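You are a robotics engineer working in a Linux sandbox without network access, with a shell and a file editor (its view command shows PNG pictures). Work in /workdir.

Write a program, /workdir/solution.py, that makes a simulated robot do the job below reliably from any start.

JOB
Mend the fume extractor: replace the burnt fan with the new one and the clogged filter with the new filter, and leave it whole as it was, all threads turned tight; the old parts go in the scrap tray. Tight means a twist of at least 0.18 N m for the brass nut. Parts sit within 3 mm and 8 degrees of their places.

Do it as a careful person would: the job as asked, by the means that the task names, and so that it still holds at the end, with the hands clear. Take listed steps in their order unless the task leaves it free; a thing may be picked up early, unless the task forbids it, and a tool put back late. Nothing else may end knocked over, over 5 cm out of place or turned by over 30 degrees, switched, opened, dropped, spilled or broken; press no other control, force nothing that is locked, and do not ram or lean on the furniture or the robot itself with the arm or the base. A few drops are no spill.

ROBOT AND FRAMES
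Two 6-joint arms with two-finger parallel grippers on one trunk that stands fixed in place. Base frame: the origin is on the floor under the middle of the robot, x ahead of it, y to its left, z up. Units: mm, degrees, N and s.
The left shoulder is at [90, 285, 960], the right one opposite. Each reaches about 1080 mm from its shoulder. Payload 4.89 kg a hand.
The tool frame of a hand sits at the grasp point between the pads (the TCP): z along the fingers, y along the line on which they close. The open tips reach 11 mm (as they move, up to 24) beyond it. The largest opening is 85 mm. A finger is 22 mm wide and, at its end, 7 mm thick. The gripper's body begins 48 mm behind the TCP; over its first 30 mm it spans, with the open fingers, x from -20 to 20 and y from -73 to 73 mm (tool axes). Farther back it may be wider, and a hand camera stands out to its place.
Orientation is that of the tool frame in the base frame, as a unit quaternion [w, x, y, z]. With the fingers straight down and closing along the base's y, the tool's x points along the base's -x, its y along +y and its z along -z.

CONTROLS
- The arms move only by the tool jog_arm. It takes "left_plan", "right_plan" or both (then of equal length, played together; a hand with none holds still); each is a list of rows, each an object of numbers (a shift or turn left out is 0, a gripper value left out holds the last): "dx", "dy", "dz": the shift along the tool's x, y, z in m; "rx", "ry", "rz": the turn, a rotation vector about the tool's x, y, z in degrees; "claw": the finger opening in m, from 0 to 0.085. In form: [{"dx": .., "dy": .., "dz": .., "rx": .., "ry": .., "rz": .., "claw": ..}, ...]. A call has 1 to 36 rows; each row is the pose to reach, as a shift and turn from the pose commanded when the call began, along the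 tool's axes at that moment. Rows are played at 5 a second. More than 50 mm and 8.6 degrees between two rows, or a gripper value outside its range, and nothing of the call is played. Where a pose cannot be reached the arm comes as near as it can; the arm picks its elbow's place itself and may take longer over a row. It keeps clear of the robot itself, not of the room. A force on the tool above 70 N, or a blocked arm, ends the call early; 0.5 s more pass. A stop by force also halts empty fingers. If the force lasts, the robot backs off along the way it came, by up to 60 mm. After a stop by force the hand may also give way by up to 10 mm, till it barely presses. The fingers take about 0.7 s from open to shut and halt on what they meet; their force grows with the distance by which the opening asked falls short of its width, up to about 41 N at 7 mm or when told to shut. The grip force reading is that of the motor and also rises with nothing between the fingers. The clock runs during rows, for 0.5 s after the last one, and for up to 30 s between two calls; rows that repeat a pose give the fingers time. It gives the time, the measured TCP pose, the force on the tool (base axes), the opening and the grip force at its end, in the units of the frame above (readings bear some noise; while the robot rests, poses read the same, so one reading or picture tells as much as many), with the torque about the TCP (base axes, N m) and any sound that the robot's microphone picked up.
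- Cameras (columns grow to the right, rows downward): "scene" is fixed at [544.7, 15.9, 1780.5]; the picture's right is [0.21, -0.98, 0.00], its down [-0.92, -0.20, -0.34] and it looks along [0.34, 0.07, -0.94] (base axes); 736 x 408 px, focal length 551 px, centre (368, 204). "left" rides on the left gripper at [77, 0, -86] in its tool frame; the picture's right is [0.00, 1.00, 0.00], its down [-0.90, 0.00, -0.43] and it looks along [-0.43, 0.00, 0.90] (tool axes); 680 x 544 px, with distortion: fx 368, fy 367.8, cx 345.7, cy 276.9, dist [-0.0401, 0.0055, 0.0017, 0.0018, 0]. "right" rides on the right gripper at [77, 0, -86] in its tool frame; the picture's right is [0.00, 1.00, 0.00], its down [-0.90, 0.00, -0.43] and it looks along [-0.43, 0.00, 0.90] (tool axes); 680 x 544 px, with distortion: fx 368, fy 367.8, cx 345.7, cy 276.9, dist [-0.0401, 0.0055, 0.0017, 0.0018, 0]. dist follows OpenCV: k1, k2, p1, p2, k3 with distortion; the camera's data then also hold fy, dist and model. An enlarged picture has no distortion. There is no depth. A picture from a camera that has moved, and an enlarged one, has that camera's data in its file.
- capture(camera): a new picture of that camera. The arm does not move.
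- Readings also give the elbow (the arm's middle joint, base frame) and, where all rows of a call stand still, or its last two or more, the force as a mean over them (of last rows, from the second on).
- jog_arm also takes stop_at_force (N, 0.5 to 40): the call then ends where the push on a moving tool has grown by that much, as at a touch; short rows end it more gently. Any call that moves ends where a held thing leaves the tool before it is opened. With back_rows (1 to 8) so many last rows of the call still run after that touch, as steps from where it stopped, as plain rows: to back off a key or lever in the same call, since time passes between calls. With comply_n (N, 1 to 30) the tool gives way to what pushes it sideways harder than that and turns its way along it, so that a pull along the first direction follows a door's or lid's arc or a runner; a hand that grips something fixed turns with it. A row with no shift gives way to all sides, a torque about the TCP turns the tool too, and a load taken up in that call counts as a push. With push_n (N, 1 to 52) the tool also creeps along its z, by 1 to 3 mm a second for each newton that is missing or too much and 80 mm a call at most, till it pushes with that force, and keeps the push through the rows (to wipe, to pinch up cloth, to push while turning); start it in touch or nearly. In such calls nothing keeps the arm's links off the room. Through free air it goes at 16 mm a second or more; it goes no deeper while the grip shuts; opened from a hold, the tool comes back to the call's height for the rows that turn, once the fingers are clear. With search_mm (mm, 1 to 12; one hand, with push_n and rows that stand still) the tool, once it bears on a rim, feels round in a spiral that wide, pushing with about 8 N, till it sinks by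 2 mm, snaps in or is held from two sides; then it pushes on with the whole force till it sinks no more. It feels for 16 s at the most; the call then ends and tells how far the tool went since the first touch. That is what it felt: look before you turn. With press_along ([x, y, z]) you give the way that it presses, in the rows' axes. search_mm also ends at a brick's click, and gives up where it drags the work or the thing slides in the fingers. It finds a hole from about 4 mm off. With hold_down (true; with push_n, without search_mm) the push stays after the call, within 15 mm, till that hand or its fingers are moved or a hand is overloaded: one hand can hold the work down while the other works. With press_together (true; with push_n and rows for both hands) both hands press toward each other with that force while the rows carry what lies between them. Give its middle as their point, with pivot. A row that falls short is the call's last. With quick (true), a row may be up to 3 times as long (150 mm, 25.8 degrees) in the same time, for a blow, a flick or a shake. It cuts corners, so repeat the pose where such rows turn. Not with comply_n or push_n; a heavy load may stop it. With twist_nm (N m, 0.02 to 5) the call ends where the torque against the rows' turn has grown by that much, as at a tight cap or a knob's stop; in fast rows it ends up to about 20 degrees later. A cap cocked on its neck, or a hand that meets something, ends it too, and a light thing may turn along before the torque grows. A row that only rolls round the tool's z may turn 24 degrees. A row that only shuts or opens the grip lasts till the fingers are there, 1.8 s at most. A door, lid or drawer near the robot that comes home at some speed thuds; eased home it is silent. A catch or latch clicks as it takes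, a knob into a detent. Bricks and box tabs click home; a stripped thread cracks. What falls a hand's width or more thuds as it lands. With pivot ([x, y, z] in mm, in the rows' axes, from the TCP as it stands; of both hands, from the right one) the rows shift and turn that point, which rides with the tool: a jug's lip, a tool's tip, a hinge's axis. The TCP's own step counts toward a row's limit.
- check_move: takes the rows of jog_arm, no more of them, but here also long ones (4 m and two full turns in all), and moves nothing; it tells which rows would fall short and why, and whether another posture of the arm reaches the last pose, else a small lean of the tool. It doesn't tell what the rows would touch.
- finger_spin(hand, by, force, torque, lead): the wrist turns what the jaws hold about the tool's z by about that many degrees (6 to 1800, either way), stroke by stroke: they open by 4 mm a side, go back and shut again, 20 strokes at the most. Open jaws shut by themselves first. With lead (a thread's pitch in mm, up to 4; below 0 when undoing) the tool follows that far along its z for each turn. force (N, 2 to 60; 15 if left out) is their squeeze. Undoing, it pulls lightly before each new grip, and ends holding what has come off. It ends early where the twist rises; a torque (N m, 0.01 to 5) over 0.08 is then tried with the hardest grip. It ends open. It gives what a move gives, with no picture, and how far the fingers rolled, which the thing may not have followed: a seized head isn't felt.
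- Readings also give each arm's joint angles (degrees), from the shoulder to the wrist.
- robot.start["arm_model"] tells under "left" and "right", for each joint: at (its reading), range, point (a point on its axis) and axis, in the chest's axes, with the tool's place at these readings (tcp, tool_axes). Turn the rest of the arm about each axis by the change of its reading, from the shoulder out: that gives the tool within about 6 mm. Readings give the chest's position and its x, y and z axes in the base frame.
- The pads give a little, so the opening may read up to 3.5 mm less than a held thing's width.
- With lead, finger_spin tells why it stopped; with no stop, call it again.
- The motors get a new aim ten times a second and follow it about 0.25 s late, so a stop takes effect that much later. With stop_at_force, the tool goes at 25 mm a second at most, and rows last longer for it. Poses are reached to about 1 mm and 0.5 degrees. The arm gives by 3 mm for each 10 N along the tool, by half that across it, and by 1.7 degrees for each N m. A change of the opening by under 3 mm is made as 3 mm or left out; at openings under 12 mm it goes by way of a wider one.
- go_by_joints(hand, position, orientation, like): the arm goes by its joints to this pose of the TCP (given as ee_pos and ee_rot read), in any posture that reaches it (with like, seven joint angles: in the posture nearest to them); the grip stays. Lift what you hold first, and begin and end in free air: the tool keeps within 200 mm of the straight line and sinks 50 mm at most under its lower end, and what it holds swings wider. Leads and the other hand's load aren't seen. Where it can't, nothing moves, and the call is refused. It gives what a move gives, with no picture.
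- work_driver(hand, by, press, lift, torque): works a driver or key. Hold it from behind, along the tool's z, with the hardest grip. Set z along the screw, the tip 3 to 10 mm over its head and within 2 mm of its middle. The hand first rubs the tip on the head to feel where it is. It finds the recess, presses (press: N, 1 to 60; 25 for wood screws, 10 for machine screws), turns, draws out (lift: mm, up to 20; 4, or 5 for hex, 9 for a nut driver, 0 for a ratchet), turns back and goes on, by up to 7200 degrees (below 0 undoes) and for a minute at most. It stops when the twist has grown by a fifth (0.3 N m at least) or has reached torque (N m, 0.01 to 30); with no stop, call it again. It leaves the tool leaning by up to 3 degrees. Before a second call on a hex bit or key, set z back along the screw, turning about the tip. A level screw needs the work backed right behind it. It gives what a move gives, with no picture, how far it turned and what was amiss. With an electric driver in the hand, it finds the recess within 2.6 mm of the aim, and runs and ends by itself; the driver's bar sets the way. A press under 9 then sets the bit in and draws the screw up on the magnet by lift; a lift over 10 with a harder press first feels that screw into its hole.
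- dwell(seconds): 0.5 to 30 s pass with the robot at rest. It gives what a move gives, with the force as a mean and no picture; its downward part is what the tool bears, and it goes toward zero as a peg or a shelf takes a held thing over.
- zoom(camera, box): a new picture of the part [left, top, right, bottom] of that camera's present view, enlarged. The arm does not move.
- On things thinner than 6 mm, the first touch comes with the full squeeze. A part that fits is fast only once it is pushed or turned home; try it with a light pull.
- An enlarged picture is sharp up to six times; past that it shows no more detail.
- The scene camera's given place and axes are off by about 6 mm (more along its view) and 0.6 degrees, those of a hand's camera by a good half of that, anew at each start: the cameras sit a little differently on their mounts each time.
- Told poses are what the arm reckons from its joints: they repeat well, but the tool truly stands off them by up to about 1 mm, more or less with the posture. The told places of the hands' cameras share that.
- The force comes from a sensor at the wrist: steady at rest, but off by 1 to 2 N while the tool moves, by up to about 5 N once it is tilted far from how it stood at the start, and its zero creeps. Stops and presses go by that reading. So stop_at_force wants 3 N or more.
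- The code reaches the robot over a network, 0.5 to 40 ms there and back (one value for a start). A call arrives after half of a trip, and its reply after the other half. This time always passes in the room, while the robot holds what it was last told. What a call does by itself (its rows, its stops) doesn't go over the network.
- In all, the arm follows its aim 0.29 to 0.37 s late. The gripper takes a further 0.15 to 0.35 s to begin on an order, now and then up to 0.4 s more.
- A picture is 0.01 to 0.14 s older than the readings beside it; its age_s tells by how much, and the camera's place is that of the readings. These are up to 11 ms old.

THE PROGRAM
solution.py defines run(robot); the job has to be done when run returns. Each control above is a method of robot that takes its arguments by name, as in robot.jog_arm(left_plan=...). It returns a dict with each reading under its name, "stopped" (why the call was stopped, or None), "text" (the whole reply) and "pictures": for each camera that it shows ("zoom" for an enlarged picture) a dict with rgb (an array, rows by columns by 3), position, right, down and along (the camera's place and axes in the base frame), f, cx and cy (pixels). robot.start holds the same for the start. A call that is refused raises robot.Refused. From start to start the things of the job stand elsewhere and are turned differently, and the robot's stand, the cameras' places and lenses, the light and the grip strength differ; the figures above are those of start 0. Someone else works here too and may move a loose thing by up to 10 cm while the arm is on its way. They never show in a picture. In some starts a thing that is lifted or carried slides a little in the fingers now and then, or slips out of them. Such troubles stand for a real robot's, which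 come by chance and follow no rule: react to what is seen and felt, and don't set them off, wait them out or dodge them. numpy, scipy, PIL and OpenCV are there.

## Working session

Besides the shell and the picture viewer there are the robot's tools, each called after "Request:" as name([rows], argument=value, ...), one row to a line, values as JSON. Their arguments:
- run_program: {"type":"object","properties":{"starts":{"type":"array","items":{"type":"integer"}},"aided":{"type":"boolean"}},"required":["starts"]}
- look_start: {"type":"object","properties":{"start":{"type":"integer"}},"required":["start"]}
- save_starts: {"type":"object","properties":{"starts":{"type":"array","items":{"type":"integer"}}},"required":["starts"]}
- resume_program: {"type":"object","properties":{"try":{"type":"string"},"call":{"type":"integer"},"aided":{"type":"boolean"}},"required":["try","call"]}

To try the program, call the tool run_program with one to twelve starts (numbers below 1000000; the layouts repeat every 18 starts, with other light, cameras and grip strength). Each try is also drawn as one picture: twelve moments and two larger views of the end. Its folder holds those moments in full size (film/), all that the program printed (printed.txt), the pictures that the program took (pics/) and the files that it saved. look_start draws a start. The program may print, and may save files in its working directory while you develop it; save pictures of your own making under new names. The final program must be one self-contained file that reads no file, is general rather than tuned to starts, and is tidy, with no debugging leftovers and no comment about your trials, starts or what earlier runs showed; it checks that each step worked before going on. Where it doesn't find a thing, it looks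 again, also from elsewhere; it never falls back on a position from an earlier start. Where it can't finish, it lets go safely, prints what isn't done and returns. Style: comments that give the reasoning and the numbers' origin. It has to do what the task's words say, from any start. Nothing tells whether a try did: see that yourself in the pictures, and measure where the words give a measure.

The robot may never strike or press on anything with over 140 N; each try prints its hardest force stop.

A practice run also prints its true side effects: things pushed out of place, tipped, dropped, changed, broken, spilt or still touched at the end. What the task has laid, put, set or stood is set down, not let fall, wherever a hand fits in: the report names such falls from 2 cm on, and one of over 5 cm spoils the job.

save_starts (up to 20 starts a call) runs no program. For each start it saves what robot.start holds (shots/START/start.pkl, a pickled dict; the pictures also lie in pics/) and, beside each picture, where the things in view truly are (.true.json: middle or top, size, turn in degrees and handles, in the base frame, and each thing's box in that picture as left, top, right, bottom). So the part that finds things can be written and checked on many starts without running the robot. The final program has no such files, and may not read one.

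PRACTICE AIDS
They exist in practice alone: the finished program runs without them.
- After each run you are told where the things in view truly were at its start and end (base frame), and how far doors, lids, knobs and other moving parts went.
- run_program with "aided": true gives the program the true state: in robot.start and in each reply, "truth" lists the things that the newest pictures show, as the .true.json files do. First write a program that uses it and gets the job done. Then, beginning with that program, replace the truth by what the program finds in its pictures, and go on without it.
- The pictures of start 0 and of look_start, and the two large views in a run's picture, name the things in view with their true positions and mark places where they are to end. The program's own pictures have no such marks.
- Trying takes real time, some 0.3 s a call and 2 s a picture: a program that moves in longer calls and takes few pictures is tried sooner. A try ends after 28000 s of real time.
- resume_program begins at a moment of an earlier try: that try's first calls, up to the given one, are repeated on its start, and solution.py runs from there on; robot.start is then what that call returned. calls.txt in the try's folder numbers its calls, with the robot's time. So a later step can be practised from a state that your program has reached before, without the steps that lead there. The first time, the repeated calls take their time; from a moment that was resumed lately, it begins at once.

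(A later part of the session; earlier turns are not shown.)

```bash
cd /workdir && awk '/>>>>> drop burnt fan/{p=1} /===== fit \[.new fan/{p=0} p' runs/024_start1017/log.txt | grep -v " spot \| creep " | cut -c1-180; grep -B1 "HUNTED second nut" runs/024_start1021/log.txt | grep confirm | cut -c1-120;  grep -B1 "HUNTED second nut" runs/024_start1008/log.txt | grep confirm | cut -c1-120; ls runs/024_start1017/ | grep -v "^s[0-9]"; tail -3 runs/024_start1017/printed.txt
```

```text
>>>>> drop burnt fan [834.8 -90.1 894.7] y90.6 t0.6
810s r travel [834.8 -91.1 909.3] w 58.8 F [0.0, 0.1, 0.5] G 0.1  ['heard: thud']
!!!!! Trying again: the burnt fan slipped out of the fingers.
813s r grip [834.8 -91.3 909.3] w 20.0 F [0.7, -0.3, 0.7] G 0.1  
814s r recover [835.2 -91.4 934.4] w 20.0 F [0.6, 0.4, 0.0] G 0.1  
   #112 confirm brown 50 [836.3 -97.7 775.4] y-92.2 t0.3 s0.88 n311 c1.00 q0.76  | from [836.5 -97.3 775.9]
   HUNTED burnt fan [836.3 -97.7 775.4] y87.8 t0.0 TRUE [([837.0, -98.0, 776.0], -92.0, 0)]
  plan burnt fan cost 20.1 right 55 lean 0 0.9s
  plan burnt fan cost 20.1 right 55 lean 0 1.7s
   #113 track brown 50 [836.3 -97.9 775.4] y87.8 t0.0 s0.95 n168 c1.00 q0.83  | from [836.3 -97.7 775.4]
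   #114 track brown 50 [836.4 -98.  775.6] y87.8 t0.1 s0.95 n167 c1.00 q0.83  | from [836.3 -97.9 775.4]
842s r straddle [835.5 -97.8 792.9] w 55.2 F [0.8, 0.0, 0.5] G 0.1  
   #115 track brown 50 [836.4 -97.3 775.4] y87.7 t0.0 s0.93 n140 c1.00 q0.77  | from [836.3 -97.9 775.4]
   #116 track brown 50 [836.4 -97.6 775.9] y87.7 t0.1 s0.97 n144 c1.00 q0.80  | from [836.4 -97.3 775.4]
845s r grip [835.5 -97.8 793. ] w 50.0 F [0.4, 0.2, 0.3] G 38.9  
847s r lift [836.1 -97.9 807.5] w 50.0 F [0.8, 0.4, -0.3] G 38.4  
   #117 check_grip brown 50 [-0.   0.1 17.2] y179.9 t179.3 s0.89 n114 c0.95 q0.76  | from [-0.5 -0.9 17.6]
   #118 check_grip brown 50 [-0.1  0.1 17.3] y179.8 t179.4 s0.91 n116 c0.91 q0.76  | from [-0.   0.1 17.2]
   tray_in_place True
850s r set_down [ 836.1 -103.6  818.3] w 50.0 F [0.4, 0.1, -0.2] G 39.2  
853s r set_down [ 835.4 -103.4  793.1] w 50.0 F [0.3, 0.2, 0.5] G 38.7 stopped in row 10 (right hand): the force on the tool change 
   #119 check_grip brown 50 [-0.   0.1 17.2] y179.7 t179.4 s0.95 n121 c1.00 q0.78  | from [-0.1  0.1 17.3]
855s r grip [ 835.9 -104.2  793.1] w 54.8 F [0.5, 0.7, 0.1] G 0.1  
856s r release [ 835.7 -104.1  818. ] w 54.8 F [0.6, 0.0, 0.1] G 0.2  
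   #120 track brown 50 [ 835.3 -104.2  775.8] y90.7 t0.0 s0.95 n167 c1.00 q0.81  | from [ 835.  -103.4  775.8]
   #73 confirm yellow 26 [587.5 143.8 768.8] y17.0 t0.9 s0.94 n135 c1.00 q0.85  | from [589.9 139.6 754.3]
   #165 confirm yellow 26 [607.  161.6 797.1] y-126.4 t105.1 s0.56 n65 c1.00 q0.42  | from [607.3 165.6 778.3]
   #252 confirm yellow 26 [807.9 436.  763.4] y-1.3 t78.4 s0.59 n55 c0.75 q0.49  | from [805.7 431.5 768.3]
   #332 confirm yellow 26 [613.6 108.7 796.9] y-96.9 t114.9 s0.62 n50 c0.98 q0.49  | from [616.9 120.3 761. ]
   #404 confirm yellow 26 [618.4 138.5 780. ] y-96.7 t72.2 s0.56 n45 c1.00 q0.48  | from [617.6 121.9 755.1]
   #445 confirm yellow 26 [587.2 143.8 769.4] y60.5 t0.5 s0.93 n134 c1.00 q0.92  | from [577.  174.6 787.4]
   #72 confirm yellow 26 [804.8 -29.9 763.8] y121.7 t12.0 s0.72 n98 c0.99 q0.63  | from [806.4 -27.4 754.6]
   #92 confirm yellow 26 [804.9 -30.1 763.4] y-91.1 t8.2 s0.65 n89 c1.00 q0.59  | from [810.3 -27.6 752. ]
   #126 confirm yellow 26 [805.3 -29.3 764.5] y-71.3 t21.5 s0.62 n76 c1.00 q0.57  | from [810.7 -26.6 750.7]
   #133 confirm yellow 26 [804.8 -30.  763.8] y163.7 t12.6 s0.73 n98 c1.00 q0.63  | from [807.2 -28.4 752.7]
   #152 confirm yellow 26 [804.7 -29.9 769.1] y165.2 t179.5 s0.77 n140 c1.00 q0.67  | from [802.6 -33.6 753.2]
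   #159 confirm yellow 26 [807.1 -26.4 763.7] y73.7 t11.5 s0.71 n90 c1.00 q0.60  | from [809.2 -24.4 752.6]
   #180 confirm yellow 26 [806.8 -26.6 763.9] y115.7 t12.2 s0.61 n81 c1.00 q0.54  | from [811.8 -24.5 752.9]
   #195 confirm yellow 26 [755.8 -25.3 763.4] y-168.1 t11.3 s0.69 n99 c1.00 q0.60  | from [757.5 -25.8 756.5]
   #217 confirm yellow 26 [756.  -24.8 765.2] y-59.7 t1.7 s0.62 n90 c1.00 q0.57  | from [755.7 -25.1 763. ]
   #222 confirm yellow 26 [755.  -25.4 763.9] y-161.7 t11.7 s0.74 n106 c1.00 q0.65  | from [752.3 -29.9 752.6]
   #243 confirm yellow 26 [755.5 -25.5 763.3] y157.6 t10.5 s0.69 n99 c1.00 q0.63  | from [757.9 -23.1 759.1]
   #255 confirm yellow 26 [755.7 -25.1 763.6] y-124.6 t11.2 s0.70 n101 c1.00 q0.61  | from [751.5 -29.  754.7]
   #269 confirm yellow 26 [760.8 -25.4 755.5] y79.0 t10.8 s0.80 n115 c0.99 q0.74  | from [758.7 -28.4 748.3]
calls.txt
film
film.png
log.txt
pics
printed.txt
solution.py
Trying again: the burnt fan slipped out of the fingers.
Trying again: the second nut slipped out of the fingers.
The extractor is mended.
```

```bash
cd /workdir && ls && wc -l src/*.py && cat src/00_head.py src/10_frames.py src/20_shapes.py
```

```text
base.py
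build.sh
dbg.py
dev.py
ed.py
exp_cal.py
exp_db.py
exp_survey.py
fitdims.py
inj.py
js.py
mounts.pkl
pics
psheet.py
redo.py
runs
sheet.py
shots
sol_023_dbg.py
sol_first_ok.py
solution.py
src
src_023
start0
t1.py
t2.py
t3.py
t4.py
t5.py
tray_m.py
tray_t.py
tray_t2.py
tray_t3.py
view
   13 src/00_head.py
   85 src/10_frames.py
  193 src/20_shapes.py
  361 src/30_sight.py
  180 src/40_arm.py
  407 src/50_bench.py
  170 src/60_plan.py
  394 src/70_job.py
 1803 total
"""Mend the fume extractor."""

import collections
import contextlib
import copy
import functools
import itertools

import cv2
import numpy as np
from scipy.spatial.transform import Rotation


# ----------------------------------------------------------------------------
# Frames. A pose is a 4 x 4 matrix, in mm.
# ----------------------------------------------------------------------------

X, Y, Z = np.eye(3)
inv = np.linalg.inv
norm = np.linalg.norm


def unit(v):
    return v / (norm(v, axis=-1, keepdims=True) + 1e-12)


def pose(position=(0, 0, 0), turn=(0, 0, 0)):
    """A pose from a position and a rotation vector in degrees."""
    T = np.eye(4)
    T[:3, :3] = Rotation.from_rotvec(turn, degrees=True).as_matrix()
    T[:3, 3] = position
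    return T


def apply(T, points):
    return np.asarray(points, float) @ T[:3, :3].T + T[:3, 3]


def shifted(T, by):
    return pose(by) @ T


def at_height(T, z):
    return shifted(T, (z - T[2, 3]) * Z)


def turn_of(T):
    return Rotation.from_matrix(T[:3, :3]).as_rotvec(degrees=True)


def yaw_of(T):
    return np.degrees(np.arctan2(T[1, 0], T[0, 0]))


def angle(a, b):
    return np.degrees(np.arccos(np.clip(unit(a) @ unit(b), -1, 1)))


def tilt_of(T):
    return angle(T[:3, 2], Z)


def swing(a, b):
    """The shortest rotation vector that takes direction a to b."""
    return unit(np.cross(a, b)) * angle(a, b)


def levelled(T):
    return pose(T[:3, 3], yaw_of(T) * Z)


def distance(A, B):
    return norm(A[:3, 3] - B[:3, 3])


def wrap(degrees, period=360):
    return (degrees + period / 2) % period - period / 2


def pointing_down(position, yaw=0, lean=0):
    """Tool pose with the fingers down. At yaw 0 they close along y and the camera
    is on the robot's side; lean tips the hand away from its camera's side."""
    return pose(position, yaw * Z) @ pose(turn=180 * Y) @ pose(turn=lean * Y)


def box_points(low, high, step):
    """Points over the surface of a box."""
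    axes = [np.linspace(a, b, int(np.ceil((b - a) / step)) + 1) for a, b in zip(low, high)]
    grid = np.stack(np.meshgrid(*axes), -1).reshape(-1, 3)
    return grid[(np.isclose(grid, low) | np.isclose(grid, high)).any(1)]


def box_distance(points, low, high):
    """Distance of points from a box, negative inside it."""
    beyond = np.maximum(np.subtract(low, points), np.subtract(points, high))
    return norm(np.maximum(beyond, 0), axis=-1) + np.minimum(beyond.max(-1), 0)


# ----------------------------------------------------------------------------
# The things of the job, as lists of edges. Outer sizes are those of the parts;
# holes, windows and roundings were measured in enlarged pictures.
# ----------------------------------------------------------------------------

def grazing(sight, along, outward):
    """The direction from a rounded edge's axis to where a line of sight grazes it."""
    out = unit(np.cross(along, sight))
    return out * np.sign((out * outward).sum(-1, keepdims=True))


class Shape:
    """Points along a thing's edges, in a frame at its middle with x along its length.

    Each has the edge's direction and the normals of the two faces that meet there.
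    A mark (hole, window, label) lies in one face and shows when that face does; an
    outer edge shows as the outline, when just one of its faces does."""

    def __init__(self, size, colour, turns, two_faced=False, tolerance=0.3):
        self.size, self.half = np.array(size, float), np.array(size) / 2
        self.colour, self.two_faced = colour, two_faced
        self.tolerance = tolerance      # mm by which an edge in a picture may miss its place
        self.turns = [pose(turn=360 * k / turns * Z) for k in range(turns)]     # that leave it the same
        self.round = turns > 4
        self.solids = [(-self.half, self.half)]
        self.reach = norm(self.half)
        self.slight_tilt = np.degrees(2.4 / self.reach)     # lifts its far corner too little to be sure of
        self.corners = box_points(-self.half, self.half, 999)
        self.points, self.along, self.face_a, self.face_b, self.skin, self.skin_face = np.zeros((6, 0, 3))
        self.rounding, self.skin_colour = np.zeros(0), np.zeros(0, str)

    def add(self, points, along, face_a, face_b=None, rounding=0.0):
        new = points, along, face_a, face_a if face_b is None else face_b
        for name, value in zip(("points", "along", "face_a", "face_b"), new):
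            setattr(self, name, np.vstack([getattr(self, name), np.broadcast_to(value, points.shape)]))
        self.rounding = np.append(self.rounding, np.full(len(points), rounding))

    def line(self, a, b, *faces, step=3.0, rounding=0.0):
        count = max(2, int(norm(b - a) / step))
        share = (np.arange(count)[:, None] + 0.5) / count
        self.add(a + share * (b - a), unit(b - a), *faces, rounding=rounding)

    def circle(self, centre, diameter, face, count=16, outer=False, rounding=0.0):
        turn = 2 * np.pi * (np.arange(count)[:, None] + 0.5) / count
        out = np.cos(turn) * X + np.sin(turn) * Y
        self.add(centre + out * (diameter / 2 - rounding), np.cross(Z, out), face,
                 out if outer else None, rounding)

    def window(self, z, length, width, face, corner=1):
        for side in (-1, 1):
            for across, run in ((X * length, Y * (width - 2 * corner)), (Y * width, X * (length - 2 * corner))):
                middle = side * across / 2 + z * Z
                self.line(middle - run / 2, middle + run / 2, face)

    def box(self, rounding, step=3.0):
        """The twelve rounded edges of the thing's bounding box."""
        inner = self.half - rounding
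        for run, a, b in ((X, Y, Z), (Y, Z, X), (Z, X, Y)):
            for sa, sb in itertools.product((-1, 1), repeat=2):
                middle, end = (sa * a + sb * b) * inner, run * (inner - rounding)
                self.line(middle - end, middle + end, sa * a, sb * b, step=step, rounding=rounding)

    def paint(self, points, face, colour=None):
        """Spots where the thing's colour shows, or another."""
        points = np.array(points, float)
        self.skin = np.vstack([self.skin, points])
        self.skin_face = np.vstack([self.skin_face, np.broadcast_to(face, points.shape)])
        self.skin_colour = np.append(self.skin_colour, [colour or self.colour] * len(points))

    def paint_sides(self, colour=None):
        for side in (-1, 1):
            for face, run in ((X, Y), (Y, X)):
                self.paint([(side * face + s * run) * self.half for s in (-0.6, 0, 0.6)], side * face, colour)

    def paint_ring(self, z, radius, face, colour=None):
        turn = np.radians(np.arange(0, 360, 30) + 10)[:, None]
        self.paint(radius * (np.cos(turn) * X + np.sin(turn) * Y) + z * Z, face, colour)

    def alike(self, T, other):
        """Of the poses that look like T, the one turned most like other."""
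        flips = [np.eye(4), pose(turn=180 * X)][:1 + self.two_faced]
        return min((T @ flip @ turn for flip in flips for turn in self.turns),
                   key=lambda S: norm(S[:3, :3] - other[:3, :3]) + 2 * norm(S[:3, 2] - other[:3, 2]))

    def gaps(self, points):
        """The least distance of points (own frame) from each of its solids."""
        if self.round:
            points = np.outer(norm(points[:, :2], axis=1), X) + points * Z
        return [box_distance(points, *box).min() for box in self.solids]

    def seen_from(self, eye, some=slice(None)):
        """Which edge points show from eye (own frame; or many eyes, n x 1 x 3)."""
        to_eye = eye - self.points[some]
        a, b = ((to_eye * face[some]).sum(-1) - self.rounding[some] for face in (self.face_a, self.face_b))
        mark = (self.face_a == self.face_b).all(-1)[some]
        return np.where(mark, a > 0.25 * norm(to_eye, axis=-1), a * b < 0)

    def outline_points(self, eye):
        """The edge points, moved round their roundings to where the sight grazes them."""
        return self.points + grazing(self.points - eye, self.along, self.face_a + self.face_b) * self.rounding[:, None]


# The studs stand 45 mm to each side of the case's middle and end 91 mm over it;
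# the two pins for the fan end 26 mm over it.
STUD_SPAN, STUD_TOP, PIN_TOP = 45.0, 91.0, 26.0


def plate_shape(thickness, colour, bore=None):
    """Duct, filters and grille: 112 x 56 mm with two holes and a bore or a window,
    alike from both sides."""
    shape = Shape((112, 56, thickness), colour, 2, two_faced=True)
    shape.box(2.0, step=4)
    shape.paint_sides()
    for side in (-1, 1):
        z = side * thickness / 2
        for end in (-1, 1):
            shape.circle(end * STUD_SPAN * X + z * Z, 7.2, side * Z)
            shape.paint([(end * x, y, z) for x in (37, 45, 53) for y in (-24, -18, 18, 24)], side * Z)
        shape.paint([(x, y, z) for x in (-24, -8, 8, 24) for y in (-25.5, 25.5)], side * Z)
        if bore:
            shape.circle(z * Z, bore, side * Z, count=48)
        else:
            shape.window(z, 65.7, 45.7, side * Z)
    return shape


def fan_shape(blades, frame):
    """50 x 50 x 20 mm with four corner holes, open on top and shut below."""
    shape = Shape((50, 50, 20), blades, 4)
    shape.box(2.0)
    for side, x, y in itertools.product((-1, 1), repeat=3):
        shape.circle(np.array([20 * x, 20 * y, 10 * side]), 4.2, side * Z, count=12)
    shape.circle(10 * Z, 46, Z, count=40)
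    shape.circle(9.2 * Z, 18.1, Z, count=24)
    shape.paint_ring(6, 15, Z)
    shape.paint_ring(-10, 15, -Z, frame)
    shape.paint_sides(frame)
    return shape


def nut_shape():
    """A knurled head, 26 mm across and 9 mm high, on a hub of 6 mm."""
    shape = Shape((26, 26, 15), "yellow", 12, tolerance=0.4)
    shape.circle(7.5 * Z, 6.4, Z, count=24)
    shape.circle(-7.5 * Z, 6.4, -Z, count=24)
    shape.circle(-7.5 * Z, 13, -Z, count=24)
    shape.circle(6.1 * Z, 26, Z, count=48, outer=True, rounding=1.4)
    shape.circle(-1.0 * Z, 26, -Z, count=48, outer=True, rounding=1.4)
    shape.paint_ring(7.5, 8, Z)
    shape.paint_ring(-1.5, 10, -Z)
    return shape


def top_shape(plate, nuts):
    """A plate on the studs with nuts, given as (shape, place), less the edges that they may cover."""
    shape = Shape(plate.size, plate.colour, 2)
    for part, offset in [(plate, 0 * X)] + nuts:
        keep = (np.hypot(np.abs(part.points[:, 0]) - STUD_SPAN, part.points[:, 1]) > 19) & (part.face_a[:, 2] >= 0)
        keep |= (part is plate) & (np.abs(part.points[:, 1]) > 22)
        shape.add(part.points[keep] + offset, part.along[keep], part.face_a[keep], part.face_b[keep], part.rounding[keep])
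        top = part.skin_face[:, 2] > 0
        shape.paint(part.skin[top] + offset, Z, part.colour)
    return shape


def case_shape():
    """160 x 96 x 36 mm; white on grey looks 0.3 mm larger."""
    shape = Shape((160.3, 96.3, 36), "white", 2)
    shape.box(4.5)
    shape.paint([(x, y, 18) for x in (-70, 70) for y in (-38, -19, 0, 19, 38)], Z)
    shape.paint([(x, y, 18) for x in (-45, -15, 15, 45) for y in (-40, 40)], Z)
    shape.solids += [((x - 3, -3, 18), (x + 3, 3, STUD_TOP)) for x in (-STUD_SPAN, STUD_SPAN)]
    return shape


def tray_shape():
    """210 x 110 x 24 mm, with a floor of 4 mm. Its rim is a soft bead, 5.4 mm wide."""
    shape = Shape((210, 110, 24), "red", 2, tolerance=0.9)
    for side, (across, run) in itertools.product((-1, 1), ((X, Y), (Y, X))):
        out, end = side * across, run * (shape.half - 11)
        for inset, z, faces, rounding in ((1.35, 10.65, (Z, out), 1.35), (4.05, 10.65, (Z, -out), 1.35),
                                          (3.3, -9, (-Z, out), 3.0)):
            middle = out * (shape.half - inset) + z * Z
            shape.line(middle - end, middle + end, *faces, rounding=rounding)
        shape.paint(out * (shape.half - 2.7) + 12 * Z + np.outer(np.linspace(-1, 1, 6), end), Z)
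    shape.paint([(x, y, 12) for x in (-97, -60, -20, 20, 60, 97) for y in (-47, -16, 16, 47)], Z)
    shape.solids = [(-shape.half, (105, 55, -8))]
    for side in (-1, 1):
        shape.solids += [((102.5 * side - 2.5, -55, -12), (102.5 * side + 2.5, 55, 12)),
                         ((-105, 52.5 * side - 2.5, -12), (105, 52.5 * side + 2.5, 12))]
    return shape
```

```bash
cd /workdir && cat src/30_sight.py
```

```text
# ----------------------------------------------------------------------------
# Seeing: a shape's edges are laid over pictures and moved till they match.
# ----------------------------------------------------------------------------

def pick_pixels(image, uv):
    """Bilinear samples of an image at pixel places of any array shape."""
    flat = np.nan_to_num(uv.reshape(-1, 2)).astype(np.float32)
    padded = np.pad(flat, ((0, 1024 - len(flat) % 1024), (0, 0))).reshape(-1, 1024, 2)
    values = cv2.remap(image, padded, None, cv2.INTER_LINEAR, borderMode=cv2.BORDER_REPLICATE)
    return values.reshape((-1,) + image.shape[2:])[:len(flat)].reshape(uv.shape[:-1] + image.shape[2:])


def camera_pose(picture):
    T = np.eye(4)
    axes = np.array([picture[k] for k in ("right", "down", "along")]).T
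    T[:3, :3], T[:3, 3] = Rotation.from_matrix(axes).as_matrix(), picture["position"]
    return T


class View:
    """One picture. Its camera stands at carrier @ mount; hidden marks what fingers cover."""

    def __init__(self, picture, carrier, mount):
        self.carrier, self.mount = carrier, mount
        self.image = picture["rgb"].astype(np.float32)
        self.focal = np.array([picture["f"], picture.get("fy", picture["f"])])
        self.centre = np.array([picture["cx"], picture["cy"]])
        self.lens = np.array(picture.get("dist", np.zeros(5)), float)
        self.size = np.array(self.image.shape[1::-1])
        self.hidden = np.zeros(self.image.shape[:2], np.float32)
        self.cache = {}

    @property
    def T(self):
        return self.carrier @ self.mount

    def from_tool(self):
        """This view in the frame of the tool that carries the camera."""
        view = copy.copy(self)
        view.carrier = np.eye(4)
        return view

    def mounted(self, mount):
        view = copy.copy(self)
        view.mount = mount
        return view

    def pixels(self, local):
        """Pixel places of points in the camera's frame (OpenCV's lens model)."""
        xy = np.clip(local[..., :2] / np.maximum(local[..., 2:], 1.0), -1.6, 1.6)
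        x, y, r2 = xy[..., 0], xy[..., 1], (xy ** 2).sum(-1)
        k1, k2, p1, p2, k3 = self.lens
        radial = 1 + r2 * (k1 + r2 * (k2 + r2 * k3))
        bent = np.stack([x * radial + 2 * p1 * x * y + p2 * (r2 + 2 * x * x),
                         y * radial + 2 * p2 * x * y + p1 * (r2 + 2 * y * y)], -1)
        return bent * self.focal + self.centre

    def project(self, points):
        return self.pixels(apply(inv(self.T), points))

    def rays(self, uv):
        """Directions of sight through pixels; the slight distortion is left out."""
        return np.column_stack([(uv - self.centre) / self.focal, np.ones(len(uv))]) @ self.T[:3, :3].T

    def shows(self, uv):
        inside = ((uv > 3) & (uv < self.size - 4)).all(-1)
        return inside & (pick_pixels(self.hidden, uv) < 0.5)

    def scale_at(self, point):
        """Pixels to the mm at a point."""
        return self.focal[0] / max(apply(inv(self.T), point)[2], 30.0)

    def covering(self, solids):
        """This view with convex solids (each a list of corners) marked as hiding."""
        view = copy.copy(self)
        view.hidden = self.hidden.copy()
        for corners in solids:
            hull = cv2.convexHull(np.round(self.project(corners)).astype(np.int32))
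            cv2.fillConvexPoly(view.hidden, hull, 1.0)
        return view

    def past(self, shape, T, others):
        """This view with those of the other (shape, pose) masked that stand before a shape at T."""
        solids = []
        for other, place in others:
            corners, eye = apply(inv(place) @ T, shape.corners), apply(inv(place), self.T[:3, 3])
            # The other's face that parts the two; from the shape's side of it, it hides nothing.
            gaps = np.concatenate([corners.min(0) - other.half, -corners.max(0) - other.half])
            if np.concatenate([eye - other.half, -eye - other.half])[gaps.argmax()] < 0:
                solids.append(apply(place, other.corners))
        return self.covering([s for s in solids if apply(inv(self.T), s)[:, 2].min() > 20])

    def smooth(self):
        if "smooth" not in self.cache:
            self.cache["smooth"] = cv2.GaussianBlur(self.image, (0, 0), 0.8)
        return self.cache["smooth"]

    def colour(self, name):
        """Where the picture has a colour of COLOURS, as a map of 0 to 1."""
        if "hsv" not in self.cache:
            hsv = cv2.cvtColor(self.smooth() / 255, cv2.COLOR_RGB2HSV)
            # The mat makes up most of what is grey, so it gives the measure of brightness.
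            grey = hsv[(hsv[..., 1] < 0.3) & (self.hidden < 0.5), 2]
            hsv[..., 2] /= max(np.percentile(grey, 40), 0.05) if len(grey) else 0.3
            self.cache["hsv"] = hsv
        if name not in self.cache:
            hue, saturation, value = np.moveaxis(self.cache["hsv"], -1, 0)
            (h0, h1), (s0, s1), (v0, v1) = COLOURS[name]
            mask = ((hue - h0) % 360 <= h1 - h0) & (saturation >= s0) & (saturation <= s1) & (value >= v0) & (value <= v1)
            self.cache[name] = mask.astype(np.float32)
        return self.cache[name]

    def edge_field(self, spread):
        """Thin edges as doubled-angle direction vectors, smeared over spread pixels.

        A point on an edge reads about 1 along the edge's normal and -1 across it,
        so clutter of all directions cancels."""
        spread = round(max(spread, 0.8), 1)
        if "edges" not in self.cache:
            image = cv2.GaussianBlur(self.image, (0, 0), 1.1)
            light = image.mean(-1, keepdims=True) + DARK
            gx, gy = (cv2.Sobel(image, cv2.CV_32F, *d, scale=1 / 8) / light for d in ((1, 0), (0, 1)))
            field = np.dstack([(gx * gx - gy * gy).mean(-1), 2 * (gx * gy).mean(-1)])
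            strength = np.sqrt(norm(field, axis=-1))
            thin = cv2.Canny((gx * 2000).astype(np.int16), (gy * 2000).astype(np.int16), 20, 30, L2gradient=True)
            weight = (thin > 0) * np.clip(strength / 0.035, 0, 1)
            self.cache["edges"] = (unit(field) * weight[..., None]).astype(np.float32)
        if self.cache.get("spread") != spread:
            self.cache.update(spread=spread, field=cv2.GaussianBlur(self.cache["edges"], (0, 0), spread) * (2.5 * spread))
        return self.cache["field"]


# Ranges of hue, saturation and brightness (the mat's is 1), wide enough for any colour cast.
COLOURS = {
    "teal": ((160, 203), (0.3, 1), (0.25, 9)),
    "blue": ((203, 232), (0.45, 1), (0.25, 9)),
    "yellow": ((34, 62), (0.52, 1), (0.4, 9)),
    "red": ((-15, 12), (0.45, 1), (0.4, 9)),
    "tan": ((22, 55), (0.15, 0.55), (0.5, 9)),
    "brown": ((-5, 36), (0.25, 1), (0, 1.1)),
    "white": ((0, 360), (0, 0.24), (1.2, 99)),
    "grey": ((0, 360), (0, 0.36), (0.5, 1.6)),
    "black": ((0, 360), (0, 0.6), (0, 0.7)),
}
DARK = 25.0     # added to the brightness in contrasts, so that grain in the dark counts little
Match = collections.namedtuple("Match", "view points normals targets found strength")


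def match_edges(shape, T, view, within):
    """For each edge point in view, the best edge within so many mm along its normal."""
    eye = apply(inv(T), view.T[:3, 3])
    points = shape.outline_points(eye)
    uv = view.project(apply(T, points))
    keep = shape.seen_from(eye) & view.shows(uv)
    points, uv = points[keep], uv[keep]
    if not keep.any():
        return Match(view, points, uv, uv, np.zeros(0, bool), np.zeros(0))
    along = unit(view.project(apply(T, points + 0.1 * shape.along[keep])) - uv)
    normals = along[:, ::-1] * (1, -1)
    span = max(2.0, within * view.scale_at(T[:3, 3]))
    steps = np.arange(-np.ceil(span) - 1, np.ceil(span) + 1.1, 0.5)
    line = uv[:, None] + steps[:, None] * normals[:, None]
    profile = np.mean([pick_pixels(view.smooth(), line + s * along[:, None]) for s in (-1, 0, 1)], 0)
    slope = norm(profile[:, 2:] - profile[:, :-2], axis=-1) / np.sqrt(3)
    contrast = (slope / (profile[:, 1:-1].mean(-1) + DARK))[:, 1:-1]
    before, here, after, offsets = slope[:, :-2], slope[:, 1:-1], slope[:, 2:], steps[2:-2]
    peak = (here >= before) & (here > after) & (contrast > 0.012)
    strength = peak * np.sqrt(np.minimum(contrast / 0.15, 1))
    best = np.arange(len(uv)), (strength * np.exp(-(offsets / span) ** 2)).argmax(1)
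    bend = np.minimum(before[best] - 2 * here[best] + after[best], -1e-6)
    offset = offsets[best[1]] + 0.25 * np.clip((before[best] - after[best]) / bend, -1, 1)
    return Match(view, points, normals, uv + offset[:, None] * normals, peak[best], strength[best])


def misses(matches, T, mount=None):
    """How far each matched edge point is off its edge in the picture, in mm."""
    off = []
    for m in matches:
        camera = m.view.T if mount is None else m.view.carrier @ mount
        uv = m.view.pixels(apply(inv(camera) @ T, m.points))
        off.append(((uv - m.targets) * m.normals).sum(-1) / m.view.scale_at(T[:3, 3]))
    return np.concatenate(off)


def robust_step(residuals, x, leeway, found, tolerance):
    """Gauss-Newton with Tukey's weights; leeway is how far each unknown may stray from 0.

    Neighbouring edge points err alike, so each counts as if good to 1 mm only."""
    prior = 1 / np.square(leeway)
    for _ in range(3):
        r = residuals(x)
        J = np.stack([(residuals(x + 0.01 * e) - r) / 0.01 for e in np.eye(len(x))], 1)
        weight = found * np.maximum(1 - (r / tolerance) ** 2, 0) ** 2
        x = x - np.linalg.solve(J.T @ (weight[:, None] * J) + np.diag(prior), J.T @ (weight * r) + prior * x)
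    return x


def nudged(T, x):
    """T shifted by x[:3] and turned about its own middle by x[3:], in the base's axes.
    Takes stacks of either as well."""
    x = np.asarray(x, float)
    out = np.array(np.broadcast_to(T, np.broadcast_shapes(T.shape, x.shape[:-1] + (4, 4))))
    out[..., :3, :3] = Rotation.from_rotvec(x[..., 3:6], degrees=True).as_matrix() @ T[..., :3, :3]
    out[..., :3, 3] += x[..., :3]
    return out


# Which ways a pose is open: shifts along x, y, z and turns about them.
FREE = np.ones(6)
UPRIGHT = np.array([1, 1, 1, 1e-3, 1e-3, 1])
LEVEL = np.array([1, 1, 1e-3, 1e-3, 1e-3, 1])
# share and count: of the edge points in view that match; strength: the share, weighted by contrast.
Fit = collections.namedtuple("Fit", "T share count colour strength")
NO_FIT = Fit(None, 0.0, 0, 0.0, 0.0)


def good(fit):
    """A right pose matches 70 to 95 % of its edges, chance ones under half. Where most
    do, little colour is asked for: that may be in shadow or behind a stud."""
    return fit.share > 0.55 and fit.count > 40 and fit.colour > (0.2 if fit.share > 0.75 else 0.4)


def refine(shape, start, views, ways=FREE, reaches=(2.0, 1.4, 1.0, 0.7, 0.5, 0.4)):
    """Pull a nearly right pose onto the edges, reaching out ever less far (mm)."""
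    x = np.zeros(6)
    pixel = max(1 / view.scale_at(start[:3, 3]) for view in views)
    for reach in np.maximum(reaches, 1.3 * shape.tolerance):
        matches = [match_edges(shape, nudged(start, x), view, reach) for view in views]
        found = np.concatenate([m.found for m in matches])
        if found.sum() < 20:
            return NO_FIT
        x = robust_step(lambda x: misses(matches, nudged(start, x)), x, 5 * ways, found, max(reach, 1.2 * pixel))
    T = nudged(start, x)
    close = found & (np.abs(misses(matches, T)) < max(shape.tolerance, 0.6 * pixel))
    colour = max(colour_scores(shape, T[None], view)[0] for view in views)
    return Fit(T, close.mean(), int(close.sum()), colour, (close * np.concatenate([m.strength for m in matches])).mean())


def in_camera(view, poses, *vectors):
    """Eyes in the frames of a stack of poses, and (points, directions...) in the camera's frame."""
    local = (inv(view.T) @ poses).astype(np.float32)
    turned = [v.astype(np.float32) @ local[:, :3, :3].transpose(0, 2, 1) for v in vectors]
    turned[0] += local[:, None, :3, 3]
    return (-local[:, None, :3, 3] @ local[:, :3, :3], *turned)


def colour_scores(shape, poses, view):
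    """For each pose, the share of the shape's spots that have their colour."""
    eyes, points = in_camera(view, poses, shape.skin)
    uv = view.pixels(points)
    facing = np.maximum((unit(eyes - shape.skin) * shape.skin_face).sum(-1), 0)
    weight = facing * view.shows(uv)
    right = sum((shape.skin_colour == name) * pick_pixels(view.colour(name), uv) for name in set(shape.skin_colour))
    return (right * weight).sum(1) / np.maximum(weight.sum(1), 0.4 * facing.sum(1) + 1e-6)


def edge_scores(shape, poses, view, spread, stride):
    """For each pose, how well every stride-th edge point lies on an edge, within spread pixels."""
    some = slice(None, None, stride)
    eyes, points, along, outward = in_camera(view, poses, shape.points[some], shape.along[some],
                                             (shape.face_a + shape.face_b)[some])
    uv = view.pixels(points + grazing(points, along, outward) * shape.rounding[some, None].astype(np.float32))
    dx, dy = np.moveaxis(unit(along[..., :2] * points[..., 2:] - points[..., :2] * along[..., 2:]), -1, 0)
    field = pick_pixels(view.edge_field(spread), uv)
    response = np.clip(field[..., 0] * (dy * dy - dx * dx) - field[..., 1] * 2 * dx * dy, -0.2, 1)
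    facing = shape.seen_from(eyes, some)
    seen = facing & view.shows(uv)
    return (response * seen).sum(1) / np.maximum(seen.sum(1), 0.6 * facing.sum(1) + 1)


def search(shape, poses, views, ways=FREE):
    """The best fit that grows out of a stack of rough poses.

    The best of them are shaken at random, ever less, on ever sharper edges.
    The first is the expected pose, where there is one. It wins unless another is clearly
    better, so a pose does not drift along edges that leave it open."""
    rng = np.random.default_rng(len(poses))
    first, middle = poses[0], np.median(poses[:, :3, 3], axis=0)
    ways = ways * np.repeat([1, 70 / shape.reach], 3)

    def merits(poses, blur, stride):
        return sum(edge_scores(shape, poses, view, blur * view.scale_at(middle), stride)
                   + 0.5 * colour_scores(shape, poses, view) for view in views)

    coarse = min(3.5, shape.reach / 9)
    for blur, keep, stride in ((coarse, 120, 5), (0.7 * coarse, 50, 3), (0.45 * coarse, 20, 3), (0.25 * coarse, 8, 2)):
        merit = merits(poses, blur, stride)
        best = np.argsort(-merit)[:keep]
        poses, merit = poses[best], merit[best]
        for _ in range(8):
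            tries = 240 // len(poses)
            steps = rng.normal(size=(tries * len(poses), 6)) * (rng.random((tries * len(poses), 6)) < 0.5)
            new = nudged(np.tile(poses, (tries, 1, 1)), steps * ways * blur)
            # Depth shows least, so it gets larger steps of its own, along the line of sight.
            sight = unit(new[:, :3, 3] - views[0].T[:3, 3])
            new[:, :3, 3] += sight * rng.normal(size=(len(new), 1)) * 1.5 * blur * ways[2]
            gain = merits(new, blur, stride).reshape(tries, -1)
            pick, each = gain.argmax(0), np.arange(len(poses))
            better = gain[pick, each] > merit
            poses[better] = new.reshape(tries, -1, 4, 4)[pick, each][better]
            merit = np.maximum(merit, gain[pick, each])
    fits = [refine(shape, T, views, np.minimum(ways, 1)) for T in [first, *poses[np.argsort(-merit)[:4]]]]
    best = max(fits, key=lambda fit: fit.count * fit.strength * (0.3 + fit.colour))
    as_good = fits[0].strength > 0.92 * best.strength and fits[0].count > 0.5 * best.count
    return fits[0] if as_good and fits[0].colour > best.colour - 0.4 else best


def scattered(T, shift, turn, ways=FREE, count=600):
    """T and random poses round it, by about shift mm and turn degrees."""
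    steps = np.random.default_rng(count).normal(size=(count, 6)) * np.repeat([shift, turn], 3) * ways
    steps[0] = 0
    return nudged(T, steps)


def colour_seeds(shape, view, rests, middle, radius, count=6000):
    """Rough poses that put a spot of the shape on a pixel of its colour, near middle.

    rests is a stack of poses that gives the heights and attitudes to choose from."""
    rng = np.random.default_rng(count)
    poses = nudged(rests[rng.integers(len(rests), size=count)], np.outer(rng.uniform(0, 360, count), np.eye(6)[5]))
    upward = poses[:, 2, :3] @ shape.skin_face.T + rng.random((count, len(shape.skin)))
    spot = upward.argmax(1)
    eye, found = view.T[:3, 3], []
    for name in set(shape.skin_colour):
        rows, columns = np.nonzero(cv2.erode(view.colour(name), np.ones((2, 2))) > view.hidden)
        rays = view.rays(np.stack([columns, rows], 1)[rng.permutation(len(rows))[:20000]])
        level = eye + rays * ((middle[2] - eye[2]) / np.minimum(rays[:, 2:], -0.05))
        rays = rays[norm(level - middle, axis=1) < radius + shape.reach]
        mine = shape.skin_colour[spot] == name
        if len(rays) and mine.any():
            rays, T = rays[rng.integers(len(rays), size=mine.sum())], poses[mine]
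            lever = (T[:, :3, :3] @ shape.skin[spot[mine], :, None])[..., 0]
            T[:, :3, 3] = eye + rays * ((T[:, 2, 3] + lever[:, 2] - eye[2]) / rays[:, 2])[:, None] - lever
            found.append(T)
    return np.concatenate(found) if found else np.zeros((0, 4, 4))


def solve_mount(mount, parts, sightings):
    """Where a hand's camera truly sits, from one thing seen out of several attitudes.

    parts lists the thing's (shape, pose in it), sightings each picture's (views of these
    parts, pose as seen in it). Only the true mount makes them agree. Returns it with the
    thing's pose and the share of edges that then match."""
    start = levelled(sightings[0][1])
    x, leeway = np.zeros(12), np.concatenate([[5, 5, 5, 0.5, 0.5, 0.5], 20 * UPRIGHT])
    matches = [[match_edges(shape, T @ place, views[k], 0.5) for views, T in sightings]
               for k, (shape, place) in enumerate(parts)]

    def residuals(x):
        return np.concatenate([misses(each, nudged(start, x[6:]) @ place, nudged(mount, x[:6]))
                               for each, (_, place) in zip(matches, parts)])

    for tolerance in (40, 4, 1.5, 1.0, 0.7, 0.5):
        if tolerance < 1.5:
            matches = [[match_edges(shape, nudged(start, x[6:]) @ place, m.view.mounted(nudged(mount, x[:6])), tolerance)
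                        for m in each] for each, (shape, place) in zip(matches, parts)]
        found = np.concatenate([m.found for each in matches for m in each])
        x = robust_step(residuals, x, leeway, found, tolerance)
    return nudged(mount, x[:6]), levelled(nudged(start, x[6:])), (found & (np.abs(residuals(x)) < 0.35)).mean()
```

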